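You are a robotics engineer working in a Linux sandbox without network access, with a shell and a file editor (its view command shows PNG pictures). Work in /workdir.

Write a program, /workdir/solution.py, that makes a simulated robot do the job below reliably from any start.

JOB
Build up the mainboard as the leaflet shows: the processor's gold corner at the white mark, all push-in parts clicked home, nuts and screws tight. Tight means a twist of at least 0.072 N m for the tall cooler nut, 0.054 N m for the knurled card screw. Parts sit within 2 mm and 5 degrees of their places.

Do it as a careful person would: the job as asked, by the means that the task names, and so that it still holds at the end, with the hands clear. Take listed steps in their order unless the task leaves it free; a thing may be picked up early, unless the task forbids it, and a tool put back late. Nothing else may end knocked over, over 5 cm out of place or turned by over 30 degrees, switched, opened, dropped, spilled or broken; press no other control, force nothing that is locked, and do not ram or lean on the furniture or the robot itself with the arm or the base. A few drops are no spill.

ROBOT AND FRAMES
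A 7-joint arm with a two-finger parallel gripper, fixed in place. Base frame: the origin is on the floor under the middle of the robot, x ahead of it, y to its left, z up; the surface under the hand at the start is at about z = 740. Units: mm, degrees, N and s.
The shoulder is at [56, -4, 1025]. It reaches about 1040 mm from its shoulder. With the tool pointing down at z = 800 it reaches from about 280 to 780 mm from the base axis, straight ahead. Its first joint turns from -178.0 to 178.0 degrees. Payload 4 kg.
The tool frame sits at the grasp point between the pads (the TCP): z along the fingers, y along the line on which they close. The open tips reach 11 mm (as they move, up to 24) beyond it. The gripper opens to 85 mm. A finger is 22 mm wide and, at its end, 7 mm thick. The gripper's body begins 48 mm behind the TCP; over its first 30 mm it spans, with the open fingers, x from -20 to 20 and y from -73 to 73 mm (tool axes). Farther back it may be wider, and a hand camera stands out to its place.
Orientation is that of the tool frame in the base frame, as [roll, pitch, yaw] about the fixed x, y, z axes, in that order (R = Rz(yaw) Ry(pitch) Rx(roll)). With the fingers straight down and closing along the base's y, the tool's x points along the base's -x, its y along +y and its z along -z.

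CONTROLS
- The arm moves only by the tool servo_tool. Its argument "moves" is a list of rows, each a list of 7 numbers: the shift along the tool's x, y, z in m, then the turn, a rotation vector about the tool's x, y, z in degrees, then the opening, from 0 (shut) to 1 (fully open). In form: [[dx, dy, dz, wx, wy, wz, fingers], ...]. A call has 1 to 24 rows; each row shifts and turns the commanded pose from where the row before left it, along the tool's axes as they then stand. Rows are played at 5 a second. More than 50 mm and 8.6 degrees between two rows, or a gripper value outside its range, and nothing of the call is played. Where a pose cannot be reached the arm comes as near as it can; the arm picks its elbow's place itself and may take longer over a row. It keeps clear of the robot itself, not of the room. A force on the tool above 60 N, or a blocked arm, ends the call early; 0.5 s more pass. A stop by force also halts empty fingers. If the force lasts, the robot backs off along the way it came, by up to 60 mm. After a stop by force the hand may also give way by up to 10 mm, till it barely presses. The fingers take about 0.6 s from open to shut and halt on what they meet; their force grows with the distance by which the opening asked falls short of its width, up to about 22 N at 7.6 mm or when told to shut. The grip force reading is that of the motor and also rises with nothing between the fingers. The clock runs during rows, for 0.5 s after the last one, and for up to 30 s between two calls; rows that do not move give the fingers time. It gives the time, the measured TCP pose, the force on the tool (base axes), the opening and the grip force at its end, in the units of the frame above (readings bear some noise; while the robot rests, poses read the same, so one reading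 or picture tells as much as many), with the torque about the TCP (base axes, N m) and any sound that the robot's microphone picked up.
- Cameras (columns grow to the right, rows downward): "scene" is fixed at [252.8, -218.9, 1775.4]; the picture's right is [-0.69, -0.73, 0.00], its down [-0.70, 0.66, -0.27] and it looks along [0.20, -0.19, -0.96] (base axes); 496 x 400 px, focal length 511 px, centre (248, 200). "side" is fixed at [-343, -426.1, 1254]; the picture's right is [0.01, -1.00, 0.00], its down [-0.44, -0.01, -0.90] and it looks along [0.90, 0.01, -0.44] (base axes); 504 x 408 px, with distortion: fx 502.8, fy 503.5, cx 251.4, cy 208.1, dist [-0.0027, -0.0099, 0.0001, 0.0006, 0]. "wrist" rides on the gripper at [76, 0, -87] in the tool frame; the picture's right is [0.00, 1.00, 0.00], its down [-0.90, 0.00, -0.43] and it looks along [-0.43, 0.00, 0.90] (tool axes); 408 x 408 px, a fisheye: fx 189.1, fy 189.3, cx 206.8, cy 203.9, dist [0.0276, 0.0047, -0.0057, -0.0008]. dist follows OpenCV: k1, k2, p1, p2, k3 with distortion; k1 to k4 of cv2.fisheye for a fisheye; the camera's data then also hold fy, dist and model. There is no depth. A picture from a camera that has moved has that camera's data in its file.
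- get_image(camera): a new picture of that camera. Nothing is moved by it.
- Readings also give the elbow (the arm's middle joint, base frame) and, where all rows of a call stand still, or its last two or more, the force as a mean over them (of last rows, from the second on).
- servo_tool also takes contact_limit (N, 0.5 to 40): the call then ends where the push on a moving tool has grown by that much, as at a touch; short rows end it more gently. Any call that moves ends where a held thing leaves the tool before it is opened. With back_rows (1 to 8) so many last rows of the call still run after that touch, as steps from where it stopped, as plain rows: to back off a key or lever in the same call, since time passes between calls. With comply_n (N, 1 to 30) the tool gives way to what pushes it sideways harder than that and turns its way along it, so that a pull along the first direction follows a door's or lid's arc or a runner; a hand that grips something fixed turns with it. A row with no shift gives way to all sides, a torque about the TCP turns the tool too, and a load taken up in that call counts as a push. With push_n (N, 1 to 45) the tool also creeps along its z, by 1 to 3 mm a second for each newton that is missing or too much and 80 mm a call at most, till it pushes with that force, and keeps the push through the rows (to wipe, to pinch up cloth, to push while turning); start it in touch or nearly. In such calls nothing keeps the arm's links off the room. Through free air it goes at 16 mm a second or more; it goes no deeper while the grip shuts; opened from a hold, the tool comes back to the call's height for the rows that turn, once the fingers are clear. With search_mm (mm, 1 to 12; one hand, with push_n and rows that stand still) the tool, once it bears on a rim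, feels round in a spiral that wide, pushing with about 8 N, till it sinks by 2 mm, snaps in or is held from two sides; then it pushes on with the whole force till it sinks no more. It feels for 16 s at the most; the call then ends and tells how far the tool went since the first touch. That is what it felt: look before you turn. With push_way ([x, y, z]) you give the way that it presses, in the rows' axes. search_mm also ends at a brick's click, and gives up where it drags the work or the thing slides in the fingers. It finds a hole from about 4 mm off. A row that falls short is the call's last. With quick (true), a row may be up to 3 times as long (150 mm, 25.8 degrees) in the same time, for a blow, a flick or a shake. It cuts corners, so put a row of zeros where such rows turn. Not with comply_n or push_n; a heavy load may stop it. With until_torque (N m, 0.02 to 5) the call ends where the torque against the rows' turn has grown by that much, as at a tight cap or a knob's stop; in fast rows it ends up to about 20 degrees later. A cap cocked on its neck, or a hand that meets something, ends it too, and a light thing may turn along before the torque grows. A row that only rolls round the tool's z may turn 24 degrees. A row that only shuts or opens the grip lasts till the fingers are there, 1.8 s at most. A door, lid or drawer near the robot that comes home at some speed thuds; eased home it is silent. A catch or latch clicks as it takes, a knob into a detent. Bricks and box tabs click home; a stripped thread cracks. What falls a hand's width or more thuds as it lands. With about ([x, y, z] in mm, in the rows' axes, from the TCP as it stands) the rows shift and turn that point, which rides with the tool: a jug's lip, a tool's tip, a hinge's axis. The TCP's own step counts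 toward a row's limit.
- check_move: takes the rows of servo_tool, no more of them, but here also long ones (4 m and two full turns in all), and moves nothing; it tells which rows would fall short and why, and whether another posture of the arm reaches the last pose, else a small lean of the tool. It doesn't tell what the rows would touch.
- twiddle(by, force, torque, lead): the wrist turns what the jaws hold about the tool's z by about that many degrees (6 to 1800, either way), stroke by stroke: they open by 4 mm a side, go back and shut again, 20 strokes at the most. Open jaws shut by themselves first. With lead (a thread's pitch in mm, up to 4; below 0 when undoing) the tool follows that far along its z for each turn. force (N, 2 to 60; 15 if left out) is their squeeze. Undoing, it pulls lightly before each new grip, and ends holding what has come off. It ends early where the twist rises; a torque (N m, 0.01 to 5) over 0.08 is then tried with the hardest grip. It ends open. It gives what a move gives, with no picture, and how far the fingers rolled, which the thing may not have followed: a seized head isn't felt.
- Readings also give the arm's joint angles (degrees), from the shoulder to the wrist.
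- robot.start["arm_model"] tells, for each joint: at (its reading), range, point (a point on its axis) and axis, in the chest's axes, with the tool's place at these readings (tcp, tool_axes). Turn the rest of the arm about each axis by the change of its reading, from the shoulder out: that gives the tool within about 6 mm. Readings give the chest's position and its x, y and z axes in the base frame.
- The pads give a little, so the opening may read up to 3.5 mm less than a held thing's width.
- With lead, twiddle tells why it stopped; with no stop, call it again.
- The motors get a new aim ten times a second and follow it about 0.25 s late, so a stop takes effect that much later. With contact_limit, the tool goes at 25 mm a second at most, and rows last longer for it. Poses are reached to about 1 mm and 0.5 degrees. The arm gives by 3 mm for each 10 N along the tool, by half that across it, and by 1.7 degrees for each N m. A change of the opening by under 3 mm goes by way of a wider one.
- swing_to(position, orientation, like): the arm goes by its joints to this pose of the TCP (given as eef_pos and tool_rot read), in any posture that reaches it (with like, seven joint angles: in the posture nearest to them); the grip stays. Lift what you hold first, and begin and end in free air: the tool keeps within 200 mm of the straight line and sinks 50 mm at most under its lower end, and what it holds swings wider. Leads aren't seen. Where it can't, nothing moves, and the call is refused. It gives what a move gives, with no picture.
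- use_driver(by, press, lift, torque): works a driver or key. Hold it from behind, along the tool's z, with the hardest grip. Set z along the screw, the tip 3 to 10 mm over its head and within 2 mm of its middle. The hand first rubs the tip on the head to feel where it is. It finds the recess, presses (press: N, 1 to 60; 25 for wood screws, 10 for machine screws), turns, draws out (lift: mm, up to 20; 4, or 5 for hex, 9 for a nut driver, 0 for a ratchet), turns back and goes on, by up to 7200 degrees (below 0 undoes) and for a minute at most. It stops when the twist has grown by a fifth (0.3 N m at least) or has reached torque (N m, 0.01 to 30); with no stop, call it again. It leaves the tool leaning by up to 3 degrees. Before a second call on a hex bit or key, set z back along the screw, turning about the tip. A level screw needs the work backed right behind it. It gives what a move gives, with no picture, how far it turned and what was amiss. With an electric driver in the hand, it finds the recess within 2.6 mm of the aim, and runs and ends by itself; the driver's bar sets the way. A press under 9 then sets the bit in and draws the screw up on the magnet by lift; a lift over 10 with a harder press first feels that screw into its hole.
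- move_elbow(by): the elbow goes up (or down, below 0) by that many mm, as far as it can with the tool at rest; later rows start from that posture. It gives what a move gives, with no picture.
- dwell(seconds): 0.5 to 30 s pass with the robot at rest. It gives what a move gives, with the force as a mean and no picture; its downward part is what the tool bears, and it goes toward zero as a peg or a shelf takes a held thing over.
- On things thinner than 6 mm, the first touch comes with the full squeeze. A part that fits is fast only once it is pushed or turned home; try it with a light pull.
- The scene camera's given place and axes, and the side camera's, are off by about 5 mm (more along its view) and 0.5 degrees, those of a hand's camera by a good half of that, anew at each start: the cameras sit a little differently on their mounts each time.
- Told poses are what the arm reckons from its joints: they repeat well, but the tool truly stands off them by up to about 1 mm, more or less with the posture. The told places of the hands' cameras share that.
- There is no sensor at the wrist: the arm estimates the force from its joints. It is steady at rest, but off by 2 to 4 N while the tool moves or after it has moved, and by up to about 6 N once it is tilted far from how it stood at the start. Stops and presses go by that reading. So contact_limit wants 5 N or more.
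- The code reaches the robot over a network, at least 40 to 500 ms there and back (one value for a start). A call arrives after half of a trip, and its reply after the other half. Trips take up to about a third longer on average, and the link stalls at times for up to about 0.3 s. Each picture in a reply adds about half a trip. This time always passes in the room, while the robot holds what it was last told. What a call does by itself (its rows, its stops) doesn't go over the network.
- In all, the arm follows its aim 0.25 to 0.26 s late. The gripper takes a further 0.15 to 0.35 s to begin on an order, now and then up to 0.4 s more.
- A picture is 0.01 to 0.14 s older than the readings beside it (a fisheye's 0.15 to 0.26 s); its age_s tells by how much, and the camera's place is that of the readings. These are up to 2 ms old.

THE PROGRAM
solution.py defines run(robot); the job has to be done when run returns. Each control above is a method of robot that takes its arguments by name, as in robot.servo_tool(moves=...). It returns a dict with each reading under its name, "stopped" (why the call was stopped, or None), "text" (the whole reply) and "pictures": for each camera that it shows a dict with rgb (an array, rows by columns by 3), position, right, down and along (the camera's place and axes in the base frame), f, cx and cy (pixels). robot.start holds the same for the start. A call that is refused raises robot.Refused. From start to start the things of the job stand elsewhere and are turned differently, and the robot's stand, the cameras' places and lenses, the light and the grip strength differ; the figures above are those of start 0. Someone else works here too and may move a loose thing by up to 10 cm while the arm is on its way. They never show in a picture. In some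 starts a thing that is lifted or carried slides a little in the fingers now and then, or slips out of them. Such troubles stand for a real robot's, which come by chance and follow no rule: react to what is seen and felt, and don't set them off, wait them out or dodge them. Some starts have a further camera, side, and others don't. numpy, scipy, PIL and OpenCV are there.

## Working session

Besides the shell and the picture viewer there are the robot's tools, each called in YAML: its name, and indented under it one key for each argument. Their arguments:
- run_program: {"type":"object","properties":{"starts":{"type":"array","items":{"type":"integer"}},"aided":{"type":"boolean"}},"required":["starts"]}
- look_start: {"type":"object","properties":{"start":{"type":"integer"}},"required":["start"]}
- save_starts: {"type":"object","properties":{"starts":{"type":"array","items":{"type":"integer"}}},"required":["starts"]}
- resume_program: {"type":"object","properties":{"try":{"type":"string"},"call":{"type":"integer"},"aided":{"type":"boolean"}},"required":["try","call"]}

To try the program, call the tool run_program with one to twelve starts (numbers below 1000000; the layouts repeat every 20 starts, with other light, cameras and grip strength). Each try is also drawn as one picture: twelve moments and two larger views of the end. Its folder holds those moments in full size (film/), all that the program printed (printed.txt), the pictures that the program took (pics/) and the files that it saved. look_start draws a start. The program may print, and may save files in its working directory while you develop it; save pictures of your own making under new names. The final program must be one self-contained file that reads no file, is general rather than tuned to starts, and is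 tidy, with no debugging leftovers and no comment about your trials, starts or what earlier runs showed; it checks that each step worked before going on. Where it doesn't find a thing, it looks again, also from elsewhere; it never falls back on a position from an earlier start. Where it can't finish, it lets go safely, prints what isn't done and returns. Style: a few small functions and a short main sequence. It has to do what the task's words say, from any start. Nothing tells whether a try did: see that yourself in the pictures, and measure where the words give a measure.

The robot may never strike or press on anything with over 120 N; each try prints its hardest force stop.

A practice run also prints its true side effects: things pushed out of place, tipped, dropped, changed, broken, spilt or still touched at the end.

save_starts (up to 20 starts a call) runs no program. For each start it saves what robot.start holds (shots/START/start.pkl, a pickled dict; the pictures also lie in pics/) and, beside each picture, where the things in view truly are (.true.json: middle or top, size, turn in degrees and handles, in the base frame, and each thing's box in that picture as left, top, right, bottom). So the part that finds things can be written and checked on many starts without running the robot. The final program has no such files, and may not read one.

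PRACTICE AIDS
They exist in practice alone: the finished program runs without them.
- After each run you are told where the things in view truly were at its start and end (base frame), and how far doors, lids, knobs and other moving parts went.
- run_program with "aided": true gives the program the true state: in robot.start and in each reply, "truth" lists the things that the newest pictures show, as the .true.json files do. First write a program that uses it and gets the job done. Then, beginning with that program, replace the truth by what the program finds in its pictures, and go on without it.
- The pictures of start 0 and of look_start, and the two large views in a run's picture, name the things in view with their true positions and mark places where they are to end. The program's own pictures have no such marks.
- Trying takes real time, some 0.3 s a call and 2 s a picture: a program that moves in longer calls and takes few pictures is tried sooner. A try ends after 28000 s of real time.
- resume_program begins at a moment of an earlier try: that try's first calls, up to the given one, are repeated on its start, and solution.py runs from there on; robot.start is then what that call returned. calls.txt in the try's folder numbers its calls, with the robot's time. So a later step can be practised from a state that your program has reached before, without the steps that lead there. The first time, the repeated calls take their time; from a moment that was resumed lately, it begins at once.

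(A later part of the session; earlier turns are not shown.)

```bash
cd /workdir; cat src/c_vision.py src/d_arm.py
```

```text
# ---------------------------------------------------------------- pictures

@lru_cache
def paint_odds():
    """For each colour code and paint, the log odds that this paint shows that colour, against just anything."""
    colours, table = np.indices((64, 64, 64), np.float32).reshape(3, -1).T * 4 + 2, []
    for dark, usual, bright, scatter in PAINTS.values():
        offset, density = colours - np.float32(usual), 0
        for way in np.float32([dark, bright]) - np.float32(usual):
            along = np.maximum(offset @ way / (way @ way), 0)
            aside = ((offset - along[:, None] * way) ** 2).sum(1) / scatter ** 2
            density = np.maximum(density, 1 / (1 + 1.5 * along ** 2) ** 3 / (1 + aside / 4) ** 3 * (along > 0))
        table.append((density + 1e-12) / density.sum())
    table[0] = (2 * table[0] + table[1] + np.mean(table, axis=0)) / 4
    table[1] = np.max(table[3:], axis=0)
    return np.log(0.1 + 0.9 * np.array(table).T / table[0][:, None]).astype(np.float32)


def colour_code(colours):
    return (colours.clip(0, 255).astype(np.int32) // 4) @ np.int32([4096, 64, 1])


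def sample(image, pixels):
    pixels = pixels.astype(np.float32)
    return cv2.remap(image, pixels[..., 0], pixels[..., 1], cv2.INTER_CUBIC, borderMode=cv2.BORDER_REPLICATE)


class Lens:
    """The hand camera's fisheye lens, and the part of its picture that the gripper's body leaves free."""

    def __init__(self, picture):
        self.size, self.focal, self.middle = picture['rgb'].shape[1], (picture['f'], picture['fy']), (picture['cx'], picture['cy'])
        angles = np.linspace(0.01, 1.2, 100)
        radii = angles * np.polyval([*picture['dist'][::-1], 1], angles ** 2)
        self.scale = np.polyfit(np.cos(angles), radii / np.sin(angles), 4).tolist()
        pixels = np.indices(picture['rgb'].shape[:2])[::-1].reshape(2, -1).T
        self.free = self.shows(pixels)
        flat = (pixels[self.free] - self.middle) / self.focal
        angle = np.interp(norm(flat, axis=1), radii, angles)
        self.rays = np.c_[unit(flat) * np.sin(angle)[:, None], np.cos(angle)]

    def pixels(self, x, y, z):
        """The column and the row that show a point in the camera's frame."""
        distance = np.sqrt(x * x + y * y + z * z)
        cosine, scale = z / distance, self.scale[0]
        for factor in self.scale[1:]:
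            scale = scale * cosine + factor
        scale = scale / (distance * (z > 0) + 1e-3)
        return x * scale * self.focal[0] + self.middle[0], y * scale * self.focal[1] + self.middle[1]

    def shows(self, pixels):
        inside = ((pixels > 3) & (pixels < (self.size - 4, 0.76 * self.size))).all(-1)
        return inside & (norm(pixels - self.middle, axis=-1) < 0.5 * self.size)

    def index(self, column, row):
        column, row = ((value + 0.5).clip(0, self.size - 1).astype(np.int32) for value in (column, row))
        return row * self.size + column


class View:
    """A picture of the hand camera, with the camera's pose and the hand as it then stood."""

    def __init__(self, picture, hand, lens, mount, gain):
        self.rgb, self.hand, self.lens, self.told = picture['rgb'], hand, lens, pose(picture['position'])
        left, _, right = np.linalg.svd(np.array([picture['right'], picture['down'], picture['along']]).T)
        self.told[:3, :3] = left @ right
        self.correct(mount, gain)

    def correct(self, mount, gain):
        """Applies what is known about the camera's true place and about the light."""
        self.pose = self.told @ mount
        self.eye, self.layers, self.scene, self.image = self.pose[:3, 3], {}, None, self.rgb * np.float32(gain)
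        self.image[self.rgb.min(2) > 235] = 240
        self.code = colour_code(self.image).ravel()

    def local(self, points):
        return np.moveaxis((points - self.eye) @ self.pose[:3, :3], -1, 0)

    def project(self, points):
        return np.stack(self.lens.pixels(*self.local(points)), -1)

    def index(self, points):
        return self.lens.index(*self.lens.pixels(*self.local(points)))

    def shows(self, point):
        return self.lens.free[self.index(point)] and self.index(point) not in self.layer(self.hand)[0]

    def layer(self, thing):
        """The pixels that a thing covers, with their distances and paints."""
        key = thing.shape, thing.pose.tobytes()
        if key not in self.layers:
            distance, paint = cast([thing], self.eye, self.lens.rays @ self.pose[:3, :3].T)
            met = paint >= 0
            self.layers[key] = np.flatnonzero(self.lens.free)[met], np.float32(distance[met]), np.int8(paint[met])
        return self.layers[key]

    def render(self, things):
        """For each pixel the distance and the paint that these things would give; what the hand hides is at distance 0."""
        scene = [(thing.shape, thing.pose.tobytes()) for thing in things]
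        if scene != self.scene:
            self.scene, self.depth, self.paint = scene, self.lens.free * np.float32(1e4), np.zeros(len(self.code), np.int8)
            self.depth[self.layer(self.hand)[0]] = 0
            for where, distance, paints in map(self.layer, things):
                first = distance < self.depth[where]
                self.depth[where[first]], self.paint[where[first]] = distance[first], paints[first]
        return self.depth, self.paint

    def meets(self, thing, others, rays):
        """For each ray the distance to what it meets first and its paint."""
        (depth, paint), (distance, own), where = self.render(others), cast([thing], self.eye, rays), self.index(self.eye + rays)
        front = distance < np.where(thing.shape is PADS, 1e4, depth[where] + distance / 100)
        return np.where(front, distance, depth[where]), np.where(front, own, paint[where])

    def evidence(self, paints, things):
        """For each pixel the distance to these things, and how much better each paint would account for its colour.

        Blurred rims count neither way."""
        depth, paint = self.render(things)
        square, near = paint.reshape(self.rgb.shape[:2]).astype(np.uint8), np.ones((3, 3), np.uint8)
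        rim = (cv2.dilate(square, near) != cv2.erode(square, near)).ravel()
        odds = paint_odds()[self.code[:, None], paints] - paint_odds()[self.code, paint][:, None]
        odds[rim] = np.minimum(odds[rim], 0) + 0.2 * np.maximum(odds[rim], 0)
        beside = cv2.dilate(odds.reshape(*square.shape, -1), near).reshape(odds.shape)
        return depth, np.maximum(odds, np.clip(beside - 2, -1.5, 0))


def white_balance(views, things):
    """The gains that give the table its usual colour."""
    wood = np.vstack([view.rgb.reshape(-1, 3)[view.render(things)[1] == list(PAINTS).index('wood')] for view in views])
    return PAINTS['wood'][1] / np.median(wood, axis=0)


# ---------------------------------------------------------------- finding shapes by colour

class Finder:
    """Rates poses of a shape by how much better the views are explained with it than without."""

    def __init__(self, shape, views, others):
        self.shape, self.paints = shape, np.unique(shape.paint)
        self.views = [(view, *view.evidence(self.paints, others)) for view in views]

    def rate(self, poses, count=600):
        """For each pose the gain in log odds times the area that shows it, and the area that it covers."""
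        points, normals, paints, area = self.shape.skin()
        points, normals = np.float32(np.c_[points, np.ones(len(points))][:count].T), np.float32(normals[:count].T)
        paints, heights = np.int32(self.paints.searchsorted(paints[:count])), (points[:3] * normals).sum(0)
        gain, cover, sight = np.zeros(len(poses)), np.zeros(len(poses)), np.full(len(poses), 400.0 ** -2)
        centres = poses[:, :3, :3] @ self.shape.centre + poses[:, :3, 3]
        for view, depth, odds in self.views:
            squares = ((centres - view.eye) ** 2).sum(1)
            near = view.lens.free[view.index(centres)] | (squares < 9 * self.shape.radius ** 2)
            local = np.float32(inv(view.pose)[:3] @ poses[near])
            x, y, z = (local[:, k] @ points for k in range(3))
            facing = -np.einsum('ni,nij->nj', local[:, :, 3], local[:, :, :3]) @ normals - heights
            distance, where = np.sqrt(x * x + y * y + z * z), view.lens.index(*view.lens.pixels(x, y, z))
            behind = depth.take(where)
            weight = np.maximum(facing, 0) / (distance * distance * distance) * (distance < behind + 4)
            gain[near] += (weight * odds.take(where * len(self.paints) + paints)).mean(1) * area
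            cover[near] += weight.mean(1) * area
            sight[near] += (behind > 0).mean(1) / squares[near]
        return gain / sight, cover / sight

    def guesses(self, spots, stances, rise=0, count=6000):
        """Poses in any of the stances and any yaw, mostly at spots where the shape's first paint is unexplained."""
        votes, seen = np.zeros(len(spots)), np.zeros(len(spots))
        for view, depth, odds in self.views:
            where = view.index(spots)
            shown = norm(spots - view.eye, axis=1) < depth[where] + 10
            votes += shown * odds[where, self.paints.searchsorted(self.shape.paint[0])]
            seen += shown
        chance = np.clip(votes / (seen + 0.5), 0, 1) ** 2 + 1e-6
        cells = np.unique(spots[:, :2] // (2 * self.shape.radius) @ (1000, 1), return_inverse=True)[1]
        chance /= np.bincount(cells, chance)[cells] + 0.02 * np.bincount(cells)[cells]
        poses = np.array(stances)[rng.integers(len(stances), size=count)]
        poses[:, :3, :3] = Rotation.from_euler('z', rng.uniform(0, 2 * np.pi, (count, 1))).as_matrix() @ poses[:, :3, :3]
        anchors = self.shape.middle[0] + self.shape.half[0] * rng.uniform(-0.8, 0.8, (count, 3))
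        places = spots[rng.choice(len(spots), count, p=chance / chance.sum())] - np.einsum('nij,nj->ni', poses[:, :3, :3], anchors)
        poses[:, :2, 3] = places[:, :2]
        poses[:, 2, 3] += (places - poses[:, :3, 3])[:, 2].clip(0, rise)
        return poses

    def distinct(self, poses, count, crowd):
        """The first poses, leaving out those that are much like an earlier one or lie where a crowd of them does."""
        marks = (poses[:, :3, :3] @ self.shape.marks.T + poses[:, :3, 3:]).reshape(len(poses), -1)
        centres, near = (poses[:, :3, :3] @ self.shape.centre + poses[:, :3, 3])[:, :2], np.zeros(len(poses))
        left, kept = np.arange(len(poses)), []
        while len(left) and len(kept) < count:
            kept.append(left[0])
            near[left] += norm(centres[left] - centres[left[0]], axis=1) < self.shape.radius + 3
            alike = abs(marks[left] - marks[left[0]]).max(1) < 3 + self.shape.radius / 6
            left = left[~alike & (near[left] < crowd)]
        return poses[kept]

    def shaken(self, poses, freedom, count=24):
        """For each pose itself and some random variants; one that is free to tilt also moves along its own axes."""
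        moves = rng.normal(size=(len(poses), count, 2, 3)) * freedom.reshape(2, 3) * (rng.random((len(poses), count, 2, 3)) < 0.4)
        moves[:, 0] = 0
        if freedom[3]:
            moves[:, ::2] = moves[:, ::2] @ poses[:, None, :3, :3].transpose(0, 1, 3, 2)
        pivots = self.shape.middle[0] + self.shape.half[0] * rng.integers(-1, 2, (len(poses), count, 3))
        tried = np.repeat(poses[:, None], count, 1)
        turns = Rotation.from_rotvec(moves[:, :, 1].reshape(-1, 3), degrees=True).as_matrix().reshape(-1, count, 3, 3)
        tried[..., :3, :3] = turns @ tried[..., :3, :3]
        tried[..., :3, 3] += moves[:, :, 0] + np.einsum('nkij,nkj->nki', (poses[:, None] - tried)[..., :3, :3], pivots)
        return tried

    def improved(self, poses, freedom, share):
        """For each pose the best of its variants, which lie closer and are rated finer as `share` goes from 0 to 1."""
        tried = self.shaken(poses, np.array(freedom) * 0.12 ** share)
        gains = self.rate(tried.reshape(-1, 4, 4), int(100 + 400 * share ** 2))[0].reshape(len(poses), -1)
        return tried[np.arange(len(poses)), gains.argmax(1)][np.argsort(-gains.max(1))]

    def climb(self, poses, freedom, rounds=10, keep=4):
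        """Improves the best of many poses, keeping ever fewer; the best come first."""
        poses = poses[np.argsort(-self.rate(poses, 100)[0])]
        for share in np.linspace(0, 1, rounds):
            count = round(60 * (keep / 60) ** share)
            poses = self.improved(self.distinct(poses, count, count * self.shape.radius / 200), freedom, share)
        return poses


# ---------------------------------------------------------------- fitting shapes to edges

@dataclass
class Edges:
    """Points on a thing's edges in one view, with the edges that the picture shows across each of them."""
    points: np.ndarray
    solid: np.ndarray
    slope: np.ndarray
    offsets: np.ndarray
    strength: np.ndarray

    def match(self, moved, blur):
        """What is left to the likeliest edge after a move in pixels, and how much that counts."""
        left = self.offsets - moved[:, None]
        weight = self.strength / (1 + (left / blur) ** 2) ** 2
        best = np.arange(len(left)), weight.argmax(1)
        return left[best], weight[best]

    def slopes(self, about):
        """Pixels across the edge for each mm of shift and each degree of turn about a point."""
        return np.c_[self.slope, np.radians(np.cross(self.points - about, self.slope))]


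def find_edges(view, thing, others, reach):
    """Searches the picture across the thing's visible edges, up to `reach` pixels either way."""
    rows = thing.shape.edges(carry(inv(thing.pose), view.eye))
    points, solid = carry(thing.pose, rows[:, :3]), rows[:, 6].astype(int)
    rays, distance = unit(points - view.eye), norm(points - view.eye, axis=1)
    sideways = np.cross(rays, rows[:, 3:6] @ thing.pose[:3, :3].T)
    seen = view.lens.free[view.index(points)] & (norm(sideways, axis=1) > 0.25)
    seen[seen] = view.meets(thing, others, rays[seen])[0] > distance[seen] - 0.4
    points, solid, rays, sideways, distance = (a[seen] for a in (points, solid, rays, unit(sideways), distance))
    (near, before), (far, after) = (view.meets(thing, others, unit(rays + s * sideways / view.lens.focal[0])) for s in (-0.8, 0.8))
    seen = (before != after) | (abs(near - far) > 0.04 * distance)
    points, solid, rays, sideways, paints = (a[seen] for a in (points, solid, rays, sideways, np.c_[before, after]))
    pixels = view.project(points)
    motion = np.stack([view.project(points + 0.01 * axis) - pixels for axis in np.eye(3)], 2) / 0.01
    along = unit(np.einsum('nij,nj->ni', motion, np.cross(sideways, rays)))
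    across = along[:, ::-1] * (1, -1)
    across *= np.sign(np.einsum('ni,nij,nj->n', across, motion, sideways))[:, None]
    steps = np.arange(-reach - 1.5, reach + 1.6, 0.5)
    lines = pixels[:, None] + steps[:, None] * across[:, None]
    colours = np.zeros((*lines.shape[:2], 3), np.float32)
    if len(lines):
        colours = sum(sample(view.image, lines + s * along[:, None]) for s in (-1, 0, 1)) / 3
    rise = norm(colours[:, 3:-1] - colours[:, 1:-3], axis=2)
    left, top, right = rise[:, :-2], rise[:, 1:-1], rise[:, 2:]
    offsets = steps[3:-3] + 0.25 * (left - right) / np.minimum(left - 2 * top + right, -1e-6)
    fits = [0.3 + 0.7 / (1 + 0.6 * np.exp(-paint_odds()[colour_code(side), paint[:, None]]))
            for side, paint in zip((colours[:, :-6], colours[:, 6:]), paints.T)]
    strength = ((top >= left) & (top > right)) * top ** 2 / (top ** 2 + 10 ** 2) * fits[0] * fits[1]
    return Edges(points, solid, np.einsum('ni,nij->nj', across, motion), offsets, strength)


def solve(edges, slopes, stiffness, drift, reach):
    """The change of some unknowns that best brings the edges onto those of the picture, against a spring."""
    change, every = np.zeros(len(drift)), np.vstack(slopes)
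    for blur in np.geomspace(max(reach * 0.7, 0.7), 0.7, 10):
        left, weight = (np.concatenate(a) for a in zip(*(e.match(s @ change, blur) for e, s in zip(edges, slopes))))
        weighted = every.T * weight / blur ** 2
        change += np.linalg.solve(weighted @ every + stiffness, weighted @ left - stiffness @ (drift + change))
    return change, weight


def agreement(thing, views, others):
    """How well the thing's edges, as it lies, match those in the views: from 0 to 1."""
    weights = np.concatenate([find_edges(view, thing, others, 1.5).match(np.zeros(1), 0.7)[1] for view in views])
    return weights.sum() / (len(weights) + 5)


def fit(thing, views, others, slack, reaches=(5, 2.5, 1.5), axes=np.eye(3)):
    """Moves the thing onto its edges in the views and tells how well they agree, from 0 to 1.

    `slack` is how far it is expected to be off: along and about the given axes."""
    both = np.kron(np.eye(2), axes)
    stiffness, drift = both @ np.diag(1 / np.square(slack)) @ both.T, np.zeros(6)
    for reach in reaches:
        edges, centre = [find_edges(view, thing, others, reach) for view in views], thing.centre()
        if sum(len(e.points) for e in edges) < 10:
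            return 0.0
        change, weight = solve(edges, [e.slopes(centre) for e in edges], stiffness, drift, reach)
        thing.pose = pose(centre + change[:3], change[3:]) @ pose(-centre) @ thing.pose
        drift += change
    return weight.mean()


# ---------------------------------------------------------------- the arm

UPPER_ARM, FOREARM, WRIST = 420.8, 314.3, 309.5
OPEN, EMPTY, CAMERA = 85, 0.7, np.array([76, 0, -87])


def pointing_down(yaw):
    """The tool straight down, with the camera on the side that `yaw` points to."""
    return spin(Z, yaw + 180) @ spin(Y, 180)


class Arm:
    """Keeps the pose that the arm was last told and what it last read."""

    def __init__(self, robot):
        self.robot, self.opening, self.latched = robot, OPEN, False
        self.shoulder = np.add(robot.start['chest position'], robot.start['arm_model']['point'][0] * (X + Y))
        self.read(robot.start)
        self.aim = self.tcp

    def read(self, reply):
        self.reply, self.width, self.force = reply, reply['grip_width'], np.array(reply['ft_force'])
        self.tcp = pose(reply['eef_pos'])
        self.tcp[:3, :3] = Rotation.from_euler('xyz', reply['tool_rot'], degrees=True).as_matrix()
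        for sound in re.findall('snap|pop', ' '.join(re.findall('heard:.*', reply['text']))):
            self.latched = sound == 'snap'
        if 'left the tool' in str(reply.get('stopped')):
            raise Trouble('the part slipped out of the hand')

    def posture(self, tool):
        """The joint angles for a tool pose with the elbow up, and how awkward they are: infinite out of reach."""
        wrist = tool[:3, 3] - WRIST * tool[:3, 2] - self.shoulder
        reach = norm(wrist)
        if not 290 < reach < UPPER_ARM + FOREARM - 4 or wrist[2] < 0 and norm(wrist[:2]) < 300:
            return None, np.inf
        elbow = np.arccos((reach ** 2 - UPPER_ARM ** 2 - FOREARM ** 2) / (2 * UPPER_ARM * FOREARM))
        lean = np.arccos(wrist[2] / reach) - np.arcsin(FOREARM * np.sin(elbow) / reach)
        swing, lean, elbow = np.degrees([np.arctan2(wrist[1], wrist[0]), lean, elbow])
        rest = (spin(Z, swing) @ spin(Y, lean + elbow))[:3, :3].T @ tool[:3, :3] * (-1, -1, 1)
        roll, bend, twist = np.degrees([np.arctan2(rest[1, 2], rest[0, 2]), np.arccos(rest[2, 2].clip(-1, 1)),
                                        np.arctan2(rest[2, 1], -rest[2, 0])])
        if abs(roll) > 125:
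            roll, bend, twist = roll - 180 * np.sign(roll), -bend, twist - 180 * np.sign(twist)
        if abs(bend) > 110 or abs(twist) > 160:
            return None, np.inf
        strain = max(abs(twist) - 100, 0) / 30 + max(25 - abs(bend), 0) / 10 + max(abs(bend) - 95, 0) / 10 + max(reach - 715, 0) / 14
        return np.array([swing, lean, 0, elbow, -roll, bend, -twist]), strain

    def eased(self, tool, limit):
        """The pose, leant outward by up to `limit` degrees where the arm is at full stretch, and how awkward it is."""
        if norm(tool[:3, 3] - WRIST * tool[:3, 2] - self.shoulder) < 718:
            return tool, self.posture(tool)[1]
        axis = unit(np.cross(tool[:3, 3] - self.shoulder, Z))
        leant = [nudged(tool, 0, axis * angle) for angle in range(limit + 1)]
        costs = [self.posture(option)[1] + angle for angle, option in enumerate(leant)]
        return leant[np.argmin(costs)], min(costs)

    def tool_at(self, angles):
        tool = pose(self.shoulder)
        for roll, bend, length in zip(angles[0:6:2] * (1, -1, -1), angles[1:6:2], (UPPER_ARM, FOREARM, WRIST)):
            tool = tool @ spin(Z, roll) @ spin(Y, bend) @ pose(length * Z)
        return tool @ spin(Z, 180 - angles[6])

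    def play(self, rows, **options):
        for first in range(0, len(rows), 24):
            self.read(self.robot.servo_tool(moves=rows[first:first + 24], **options))
            if self.reply['stopped']:
                break

    def glide(self, *targets, step=45, **options):
        """Straight moves through the targets; tells whether the last was reached."""
        rows = []
        for target in targets:
            shift, turn = target[:3, 3] - self.aim[:3, 3], turn_of(inv(self.aim) @ target)
            count = int(max(norm(shift) / step, norm(turn) / 8)) + 1
            for n in range(count):
                axes = (self.aim @ pose(turn=turn * n / count))[:3, :3]
                rows.append([*map(float, shift @ axes / count / 1000), *map(float, turn / count), float(self.opening / OPEN)])
            self.aim = target
        self.play(rows, **options)
        arrived = not self.reply['stopped'] and norm((self.tcp - self.aim)[:3, 3]) < 6
        if not arrived:
            self.aim = self.tcp
        return arrived

    def swing(self, target):
        """A move by the joints, which also sets the elbow up again."""
        angles = Rotation.from_matrix(target[:3, :3]).as_euler('xyz', degrees=True)
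        self.read(self.robot.swing_to(position=target[:3, 3].tolist(), orientation=angles.tolist(),
                                      like=self.posture(target)[0].tolist()))
        self.aim = target

    def grip(self, opening):
        self.opening = min(max(opening, 0), OPEN)
        self.play([[0, 0, 0, 0, 0, 0, float(self.opening / OPEN)]] * 3)

    def settle(self):
        self.read(self.robot.dwell(seconds=0.5))
        self.aim = self.tcp

    def correct(self):
        """Takes out what the arm still lacks of its aim."""
        target = self.aim
        self.settle()
        if norm((self.tcp - target)[:3, 3]) > 0.5:
            self.glide(target)

    def push(self, force, **options):
        down = (-Z @ self.tcp[:3, :3]).tolist()
        self.play([[0, 0, 0, 0, 0, 0, float(self.opening / OPEN)]] * 6, push_n=force, push_way=down, **options)
        self.aim = self.tcp

    def ease(self, idle):
        """Gives way till the force is back at what it read in free air."""
        self.settle()
        axes = self.tcp[:3, :3]
        if norm(self.force - idle) > 3:
            self.glide(pose(axes @ ((self.force - idle) @ axes * (0.15, 0.15, 0.3))) @ self.aim)

    def hand(self):
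        return Thing('hand', hand(round(self.width)), self.tcp)

    def within_reach(self, tool):
        """The pose itself, or else one leant outward or shifted toward or away from the robot that the arm reaches with ease."""
        outward = unit((tool[:3, 3] - WRIST * tool[:3, 2] - self.shoulder) * (X + Y))
        best, least = tool, 60 * self.posture(tool)[1]
        for shift, lean in itertools.product(sorted(range(-400, 200, 10), key=abs), (0, 2, 4, 7)):
            if abs(shift) + lean < least:
                option = nudged(tool, outward * shift, np.cross(outward, Z) * lean)
                cost = 60 * self.posture(option)[1] + abs(shift) + lean
                if cost < least:
                    best, least = option, cost
        return best
```

```bash
cd /workdir; cat src/e_world.py src/f_find.py
```

```text
# ---------------------------------------------------------------- the work place

class World:
    """The arm, and what is known about the things round it."""

    def __init__(self, robot):
        self.arm, self.lens = Arm(robot), Lens(robot.start['pictures']['wrist'])
        self.mount, self.gain, self.level, self.held = np.eye(4), np.ones(3), 740, None
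        self.board, self.table, self.leaflet = Thing('board', BOARD), Thing('table', None), Thing('leaflet', LEAFLET)
        self.furniture = {kind.name: Thing(kind.name, kind.shape, None, kind) for kind in FURNITURE}
        self.parts = [Thing(kind.name, kind.shape, None, kind, 'home' if kind.homes[0] and not kind.twist else 'loose')
                      for kind in PARTS for _ in kind.seats]
        self.things = [self.board, self.table, self.leaflet, Thing('floor', FLOOR, np.eye(4)), *self.furniture.values(), *self.parts]

    def others(self, *apart):
        return [thing for thing in self.things if thing.pose is not None and thing not in apart]

    def carried(self, tool):
        """The hand at a tool pose, and what it holds."""
        load = [self.held[0].at(tool @ self.held[1])] if self.held else []
        return [self.arm.hand().at(tool), *load]

    def room(self, tools):
        """How far the hand and what it holds stay from everything else at these tool poses."""
        obstacles = Obstacles(self.others(self.held and self.held[0]))
        return min(obstacles.room(thing) for tool in tools for thing in self.carried(tool))

    def raised(self, tool, height):
        """The pose lifted till all that the arm carries is that high above the table."""
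        lowest = min(carry(thing.pose, thing.shape.hull)[:, 2].min() for thing in self.carried(tool))
        return self.arm.within_reach(pose(max(self.level + height - lowest, 0) * Z) @ tool)

    def travel(self, target):
        """Up, across and down to the target, no higher than it takes to clear everything."""
        arm = self.arm
        for height in range(50, 300, 15):
            start, end = self.raised(arm.aim, height), self.raised(target, height)
            path = between(start, end, 16)
            postures = [arm.posture(tool)[0] for tool in path]
            straight = (all(angles is not None for angles in postures) and abs(np.diff(postures, axis=0)).max() < 20
                        and abs(postures[0] - arm.reply['joint angles']).max() < 25)
            if not straight:
                first = arm.reply['joint angles'] if postures[0] is None else postures[0]
                path = [arm.tool_at(angles) for angles in np.linspace(first, postures[-1], 16)]
            if self.room(path) > 15:
                break
        if straight:
            arrived = arm.glide(start, end, target)
        else:
            arm.glide(start)
            arm.swing(end)
            arrived = not arm.reply['stopped'] and arm.glide(target)
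        if not arrived:
            raise Trouble('the arm did not get where it was sent')

    def snap(self):
        self.arm.settle()
        picture = self.arm.robot.get_image(camera='wrist')['pictures']['wrist']
        return View(picture, self.arm.hand(), self.lens, self.mount, self.gain)

    def look(self, point, yaw, distance, tilt=0):
        """A picture of a point from that far above it, the camera facing `yaw` from the fingers."""
        tool = pointing_down(yaw) @ spin(Y, tilt)
        tool[:3, 3] = point - tool[:3, :3] @ (CAMERA + distance * Z)
        while self.room([self.arm.within_reach(tool)]) < 20:
            tool[2, 3] += 15
        self.travel(self.arm.within_reach(tool))
        return self.snap()

    def bearing(self, point):
        return np.degrees(np.arctan2(*(point - self.arm.shoulder)[1::-1]))

    def look_closely(self, thing):
        point = thing.centre()
        return [self.look(point, self.bearing(point) + turn, 135 + thing.shape.radius / 2, -32) for turn in (-75, 75)]

    def spots(self, middle, radius, count=30000):
        """Random spots just above the table, round a point."""
        spots = np.c_[rng.uniform(-radius, radius, (count, 2)) + middle[:2], self.level + rng.uniform(5, 35, count)]
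        return spots[norm(spots[:, :2] - middle[:2], axis=1) < radius]


def guess_gain(rgb):
    """A first white balance, from all that has the hue of the table."""
    rgb = rgb.reshape(-1, 3).astype(float)
    wood = (rgb[:, 0] > 100) & (rgb[:, 0] > 1.1 * rgb[:, 1]) & (rgb[:, 0] > 1.45 * rgb[:, 2])
    return PAINTS['wood'][1] / np.median(rgb[wood], axis=0) * 1.1 if wood.sum() > 500 else np.ones(3)


def find_board(world):
    """Looks for the board where the first picture suggests it, and then all round the robot."""
    arm, board = world.arm, world.board
    picture = arm.reply['pictures']['wrist']
    world.gain = guess_gain(picture['rgb'])
    view = View(picture, arm.hand(), world.lens, world.mount, world.gain)
    spots = world.spots(arm.shoulder, 900)
    hint = np.median(Finder(BOARD, [view], []).guesses(spots, [np.eye(4)])[:, :3, 3], axis=0)
    for yaw in world.bearing(hint) + np.array([0, -45, 45, -90, 90]):
        view = world.look(carry(spin(Z, yaw), (540, 0, world.level)) + arm.shoulder * (X + Y), yaw, 420)
        world.gain = guess_gain(view.rgb)
        view.correct(world.mount, world.gain)
        finder = Finder(BOARD, [view], [])
        board.pose = finder.climb(finder.guesses(spots, [pose(world.level * Z)]), (30, 30, 0, 0, 0, 15))[0]
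        if fit(board, [view], [], (10, 10, 5, 0.5, 0.5, 3)) > 0.22 and finder.rate(board.pose[None])[1][0] > 5000:
            return view
    raise Trouble('the board was not found')


def survey(world):
    """Pictures of the whole work place, and of the board from all sides."""
    def look(x, y, turn, distance, tilt=0):
        return world.look(carry(world.board.pose, (x, y, 0)), yaw_of(world.board.pose) + 90 + turn, distance, tilt)
    views = [look(0, -10, -90, 230, -20), look(0, -10, 90, 230, -20)]
    views += [look(x, -130, 0, 280) for x in (310, 110, -110, -310)]
    views += [look(x, 120, 0, 280, 10) for x in (-310, -110, 110, 310)]
    return views + [look(x, y, turn, 160, -20) for x, y, turn in ((60, 50, -90), (-60, 50, -90), (-60, -50, 90), (60, -50, 90))]


def adjust(world, views):
    """Moves the camera on the hand, and the board, till the board's edges and the finger pads fit in all the views."""
    board, drift = world.board, np.zeros(12)
    stiffness = np.diag(1 / np.square([4, 4, 4, 0.5, 0.5, 0.5, 10, 10, 1, 0.01, 0.01, 3]))
    for reach in (14, 8, 5, 2.5, 1.5, 1.5):
        edges, slopes, centre = [], [], board.centre()
        for view in views[:4 if reach > 3 else None]:
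            found = [find_edges(view, board, [], reach), find_edges(view, Thing('pads', PADS, view.hand.pose), [], reach)]
            for seen, on_board in zip(found[:1 + (reach < 2)], (1, 0)):
                edges.append(seen)
                slopes.append(np.c_[-seen.slopes(view.eye) @ np.kron(np.eye(2), view.pose[:3, :3]), on_board * seen.slopes(centre)])
        change = solve(edges, slopes, stiffness, drift, reach)[0]
        drift += change
        world.mount = world.mount @ pose(change[:3], change[3:6])
        board.pose = pose(centre + change[6:9], change[9:]) @ pose(-centre) @ board.pose
        for view in views:
            view.correct(world.mount, world.gain)


def calibrate(world, views):
    """Finds the camera's true place and the board's pose; only then do the first two views, from the sides, agree with the rest."""
    first = pose((*world.board.pose[:2, 3], world.level), Z * yaw_of(world.board.pose))
    for scatter in (0, *[3] * 11):
        world.mount, world.board.pose = pose(rng.normal(0, scatter, 3)), first
        for view in views:
            view.correct(world.mount, world.gain)
        adjust(world, views)
        agreements = [agreement(world.board, [view], []) for view in views]
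        if min(agreements[:2]) > 0.75 * np.median(agreements[2:]):
            world.level = world.board.pose[2, 3]
            return
    raise Trouble('the pictures of the board do not agree with each other')


def measure_table(world, views):
    """The table reaches as far as wood is seen; the leaflet stands where the wood ends behind the board."""
    steps = np.arange(-600, 600, 4)
    grid = np.dstack([*np.meshgrid(steps, steps), np.zeros((len(steps),) * 2)])
    votes = []
    for view in views:
        where = view.index(carry(world.board.pose, grid))
        shown = view.render([world.board])[0][where] > 5000
        votes.append(shown * np.sign(paint_odds()[view.code[where], list(PAINTS).index('wood')] - 1))
    wood = np.sign(np.sum(votes, axis=0))
    left, front = (steps[np.cumsum(near.clip(-0.2, 1).sum(0)).argmin() + 1] for near in (wood[100:190], wood[:150, 60:240].T))
    world.table.shape, world.table.pose = Shape(box('wood', left, 600, front, 600, -25, 0), step=20), world.board.pose
    fit(world.table, views, world.others(world.table), (10, 10, 0.1, 0.01, 0.01, 0.3), (8, 4, 2))
    lines = []
    for yaw in np.arange(-40, 41, 1.5):
        along, behind = np.moveaxis(carry(spin(Z, -yaw), grid[90:211, 90:211])[..., :2], 2, 0)
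        stencil = (abs(along) < 210) * (abs(behind) < 25) * -np.sign(behind)
        match = cv2.filter2D(wood, -1, stencil) * (grid[..., 1] > 160)
        lines.append((match.max(), yaw, match.argmax()))
    _, yaw, place = max(lines)
    world.leaflet.pose = world.board.pose @ pose(grid.reshape(-1, 3)[place], yaw * Z) @ spin(X, -28.4)
    fit(world.leaflet, views, world.others(world.leaflet), (20, 10, 0.1, 0.05, 0.05, 3), (12, 6, 3))


# ---------------------------------------------------------------- finding the things

SEARCH_ORDER = [('graphics card',), ('network card',), ('processor sink',), ('fan',), ('regulator sink',), ('chipset sink',),
                ('memory card',), ('processor',), ('nut', 'screw', 'beeper', 'coin cell')]
SURE, DOUBTFUL = 0.06, 0.025


def resting(shape, turn, level):
    """The shape turned that way, with its lowest point at that level."""
    return pose((level - carry(pose(turn=turn), shape.hull)[:, 2].min()) * Z, turn)


def homes(world, kind):
    name, places = kind.homes
    return [world.furniture[name].pose @ pose(place) for place in places]


def send_home(world):
    """Puts the untouched parts onto their places on the tray and the rack."""
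    for kind in PARTS:
        for part, home in zip([part for part in world.parts if part.kind is kind], homes(world, kind)):
            if part.state == 'home':
                part.pose = home


def refit(thing, views, others, reaches):
    """Fits a thing that rests on something; a flat one stays flat."""
    tilt = 4 if 'card' in thing.name or abs(thing.pose[2, 2]) < 0.999 else 0.3
    return fit(thing, views, others, (3, 3, 3 if thing.kind.seats else 0.1, tilt, tilt, 4), reaches)


def variants(kind, frame, others, askew):
    """The ways in which a thing could lie about where a pose has it."""
    shape, middle = kind.shape, pose(kind.shape.middle[0])
    if not shape.rod.all():
        return [frame @ middle @ turn @ inv(middle) for turn in CUBE_TURNS
                if (askew or turn[2, 2] > 0.9) and np.allclose(abs(turn[:3, :3]) @ shape.half[0], shape.half[0], 0.5)]
    centre = carry(frame, shape.centre)
    grounds = centre[2] + 500 - cast(others, centre + 500 * Z, unit(np.array([X, Y, -X, -Y]) * 6 - 500 * Z))[0]
    stances = [spin(Z, yaw) @ resting(shape, turn, ground) for ground in {grounds.min().round(), grounds.max().round()}
               for turn in kind.stances for yaw in range(0, 360, 90 if turn is ON_BACK else 360)]
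    return [pose((centre - carry(stance, shape.centre)) * (X + Y)) @ stance for stance in stances]


def candidates(world, kind, finder, others, askew):
    """The poses of a thing that suit the colours best, at a few places."""
    shape, table, small = kind.shape, world.table, kind.shape.rod.all()
    spots = carry(table.pose, rng.uniform((*table.shape.low[0, :2], 2), (520, 350, 45), (100000, 3)))
    stride, tilt = 2 + shape.radius / 6, 20 * (askew and not small)
    rise = 30 if askew else 12 * bool(kind.seats)
    freedom = np.array([stride, stride, rise / 4, tilt, tilt, np.degrees(stride / shape.radius)])
    guesses = finder.guesses(spots, [resting(shape, turn, world.level) for turn in kind.stances], rise)
    places = finder.climb(guesses, freedom, 10 + tilt // 2, 15 if small else 4)
    poses = np.array([variant for place in places for variant in variants(kind, place, others, askew)])
    for share in np.linspace(0, 1, 8):
        poses = finder.improved(poses, freedom * ((1, 1, 0, 0, 0, 2) if small else 0.4), share)
    return list(finder.distinct(poses, 60 if small else 16, 5 if small else 16))


def dot_votes(frame, views, others):
    """How many more of the views show the light dot on a beeper's top than show a plain top."""
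    angles, top, votes = np.linspace(0, 2 * np.pi, 12), carry(frame, 14.5 * Z), 0
    rings = carry(frame, [np.c_[radius * np.cos(angles), radius * np.sin(angles), [14.5] * 12] for radius in (0.7, 1.8, 3.8)])
    for view in views:
        free = view.render(others)[0][view.index(top)]
        if unit(view.eye - top) @ frame[:3, 2] > 0.45 and norm(view.eye - top) < min(free + 3, 350):
            grey = sample(view.image, view.project(rings)).mean(2)
            votes += np.sign(grey[:2].max() - np.median(grey[2]) - 15)
    return votes


def plausible(thing, views, others, obstacles):
    """From 0 to 1, whether the thing could rest as it is, and whether a beeper has its dot at the right end."""
    odds = (1 - 0.3 * (thing.pose[2, 2] < 0.9)) / (1 + (obstacles.room(thing, enough=10) / min(thing.shape.radius / 4, 6)) ** 2)
    if thing.name == 'beeper':
        top, bottom = (dot_votes(thing.pose @ end, views, others) for end in (np.eye(4), pose(14.5 * Z, ON_HEAD)))
        odds *= 1 if top > 0 else 0.4 if top == 0 and bottom <= 0 else 0.15
    return odds


def placings(world, things, views, others):
    """Things of one kind in many poses, each marked for how well it suits colours and edges and could rest there."""
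    kind, known = things[0].kind, [thing.pose for thing in things if thing.pose is not None]
    finder, obstacles = Finder(kind.shape, views, others), Obstacles(others)
    at_home = [home for home in homes(world, kind) if all(norm((home - other.pose)[:3, 3]) > 5 for other in others)]
    askew, small = 'card' in kind.name or any(thing.state == 'lost' for thing in things), kind.shape.rod.all()

    def placed(frame):
        tried = things[0].at(frame)
        tried.views = sorted(views, key=lambda view: norm(view.eye - tried.centre()) + 500 * (not view.shows(tried.centre())))[:4]
        match = refit(tried, tried.views, others, (3, 1.5) if small else (8, 4, 2, 1.5))
        (gain,), (cover,) = finder.rate(tried.pose[None])
        odds = plausible(tried, views, others, obstacles)
        for home in at_home:
            if norm((tried.pose - home)[:3, 3] * (1, 1, 0.5)) < 3 and tried.pose[2, 2] > 0.99:
                odds, tried.pose[2, 3] = 1.5, home[2, 3]
        tried.mark = match ** 2 * odds * max(gain + 0.8 * cover, 0.01 * cover) / kind.shape.skin()[3]
        return tried

    found = [placed(frame) for frame in at_home + known + candidates(world, kind, finder, others, askew)]
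    for rank in (3, 2, 1, 0, 0) * 4 * int(askew and not small):
        near = sorted(found, key=lambda tried: -tried.mark)[rank % len(found)].pose
        found.append(placed(finder.shaken(near[None], np.array([4, 4, 4, 8, 8, 5]))[0, 1 + len(found) % 2]))
    return found


def search(world, things, views):
    """Shares the best poses out among things that look alike, no two at one place."""
    others, found = world.others(*things), []
    for name in dict.fromkeys(thing.name for thing in things):
        found += placings(world, [thing for thing in things if thing.name == name], views, others)
    found.sort(key=lambda tried: -tried.mark)
    marks, best = np.zeros((len(things), len(found))), {}
    for tried in reversed(found):
        place = next(n for n, first in enumerate(found) if norm(first.centre() - tried.centre()) < 14 + 0.3 * tried.shape.radius)
        for n in np.flatnonzero([thing.kind is tried.kind for thing in things]):
            marks[n, place], best[n, place] = np.sqrt(tried.mark * tried.shape.skin()[3]) + 1, tried
    for n, place in zip(*linear_sum_assignment(marks, maximize=True)):
        tried = best.get((n, place), things[n])
        things[n].pose, things[n].views, things[n].mark = tried.pose, tried.views, tried.mark


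def make_sure(world, group, views):
    """Looks closely at each of these things and searches again while any is in doubt; gives the views with the new ones."""
    seen = []
    for _ in range(4):
        unseen = [part for part in group if part.kind.seats and all(norm(part.centre() - point) > 30 for point in seen)]
        doubtful = group if unseen else [part for part in group if part.mark < SURE]
        for part in sorted(unseen, key=lambda part: world.bearing(part.centre())):
            views, seen = views + world.look_closely(part), [*seen, part.centre()]
        if doubtful:
            search(world, doubtful, views)
    return views


def take_stock(world, views, wanted=SEARCH_ORDER):
    """Finds the tray, the stand, the rack and those of the wanted parts that lie loose."""
    furniture, rack = list(world.furniture.values()), world.furniture['rack']
    search(world, furniture, views)
    make_sure(world, furniture, views)
    rack.pose = rack.pose @ spin(Z, 180 * (rack.pose[:3, 0] @ world.board.pose[:3, 0] < 0))
    send_home(world)
    groups = [[part for part in world.parts if part.name in names and part.state in ('loose', 'lost')] for names in wanted]
    for group in filter(None, groups):
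        search(world, group, views)
    for group in groups:
        views = make_sure(world, group, views)


def look_round(world):
    """Finds the board, the table and all things on it."""
    views = [find_board(world), *survey(world)]
    calibrate(world, views[1:11])
    measure_table(world, views[:11])
    world.gain = white_balance(views[:11], [world.board, world.table])
    for view in views:
        view.correct(world.mount, world.gain)
    take_stock(world, views)


def find_again(world, part):
    """Looks for a part round where it last was and, failing that, over the whole work place."""
    point, part.state, world.arm.opening = np.append(part.centre()[:2], world.level + 10), 'lost', OPEN
    views = [world.look(point, world.bearing(point) + turn, 220, -20) for turn in (-90, 0, 90)]
    search(world, [part], views)
    if part.mark > DOUBTFUL:
        views = make_sure(world, [part], views)
    if part.mark < SURE or norm(part.centre() - point) > 130:
        take_stock(world, views + survey(world), [names for names in SEARCH_ORDER if part.name in names])
    part.state = 'loose'


def fins_lie_across(sink, view):
    steps = np.linspace(-14, 14, 57)
    top = carry(sink.pose, np.dstack([*np.meshgrid(steps, steps), np.full((57, 57), sink.shape.high[0, 2])]))
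    grey = sample(view.image, view.project(top)).sum(2)
    return np.diff(grey.mean(1)).std() > np.diff(grey.mean(0)).std()


def confirm(world, part, views):
    """Fits the part, or what it stands on, anew with these pictures; tells whether they show it there."""
    before = part.pose
    if part.state == 'home':
        holder = world.furniture[part.kind.homes[0]]
        refit(holder, views, world.others(holder), (5, 2.5, 1.5))
        send_home(world)
    else:
        refit(part, [*views, *part.views[:2]], world.others(part), (2.5, 1.5) if part.views else (8, 4, 2, 1.5))
    seen, others = part.at(part.pose), world.others(part)
    match = fit(seen, views, others, (1, 1, 0.3, 0.3, 0.3, 0.5), (1.5,))
    (gain,), (cover,) = Finder(part.shape, views, others).rate(seen.pose[None])
    part.info = match, gain / (cover + 1e-9)
    if match < 0.18 or gain < -1.2 * cover:
        part.pose = before
        return False
    if part.name == 'chipset sink' and fins_lie_across(part, views[0]):
        part.pose = part.pose @ spin(Z, 90)
    part.views = part.views or views
    return True
```

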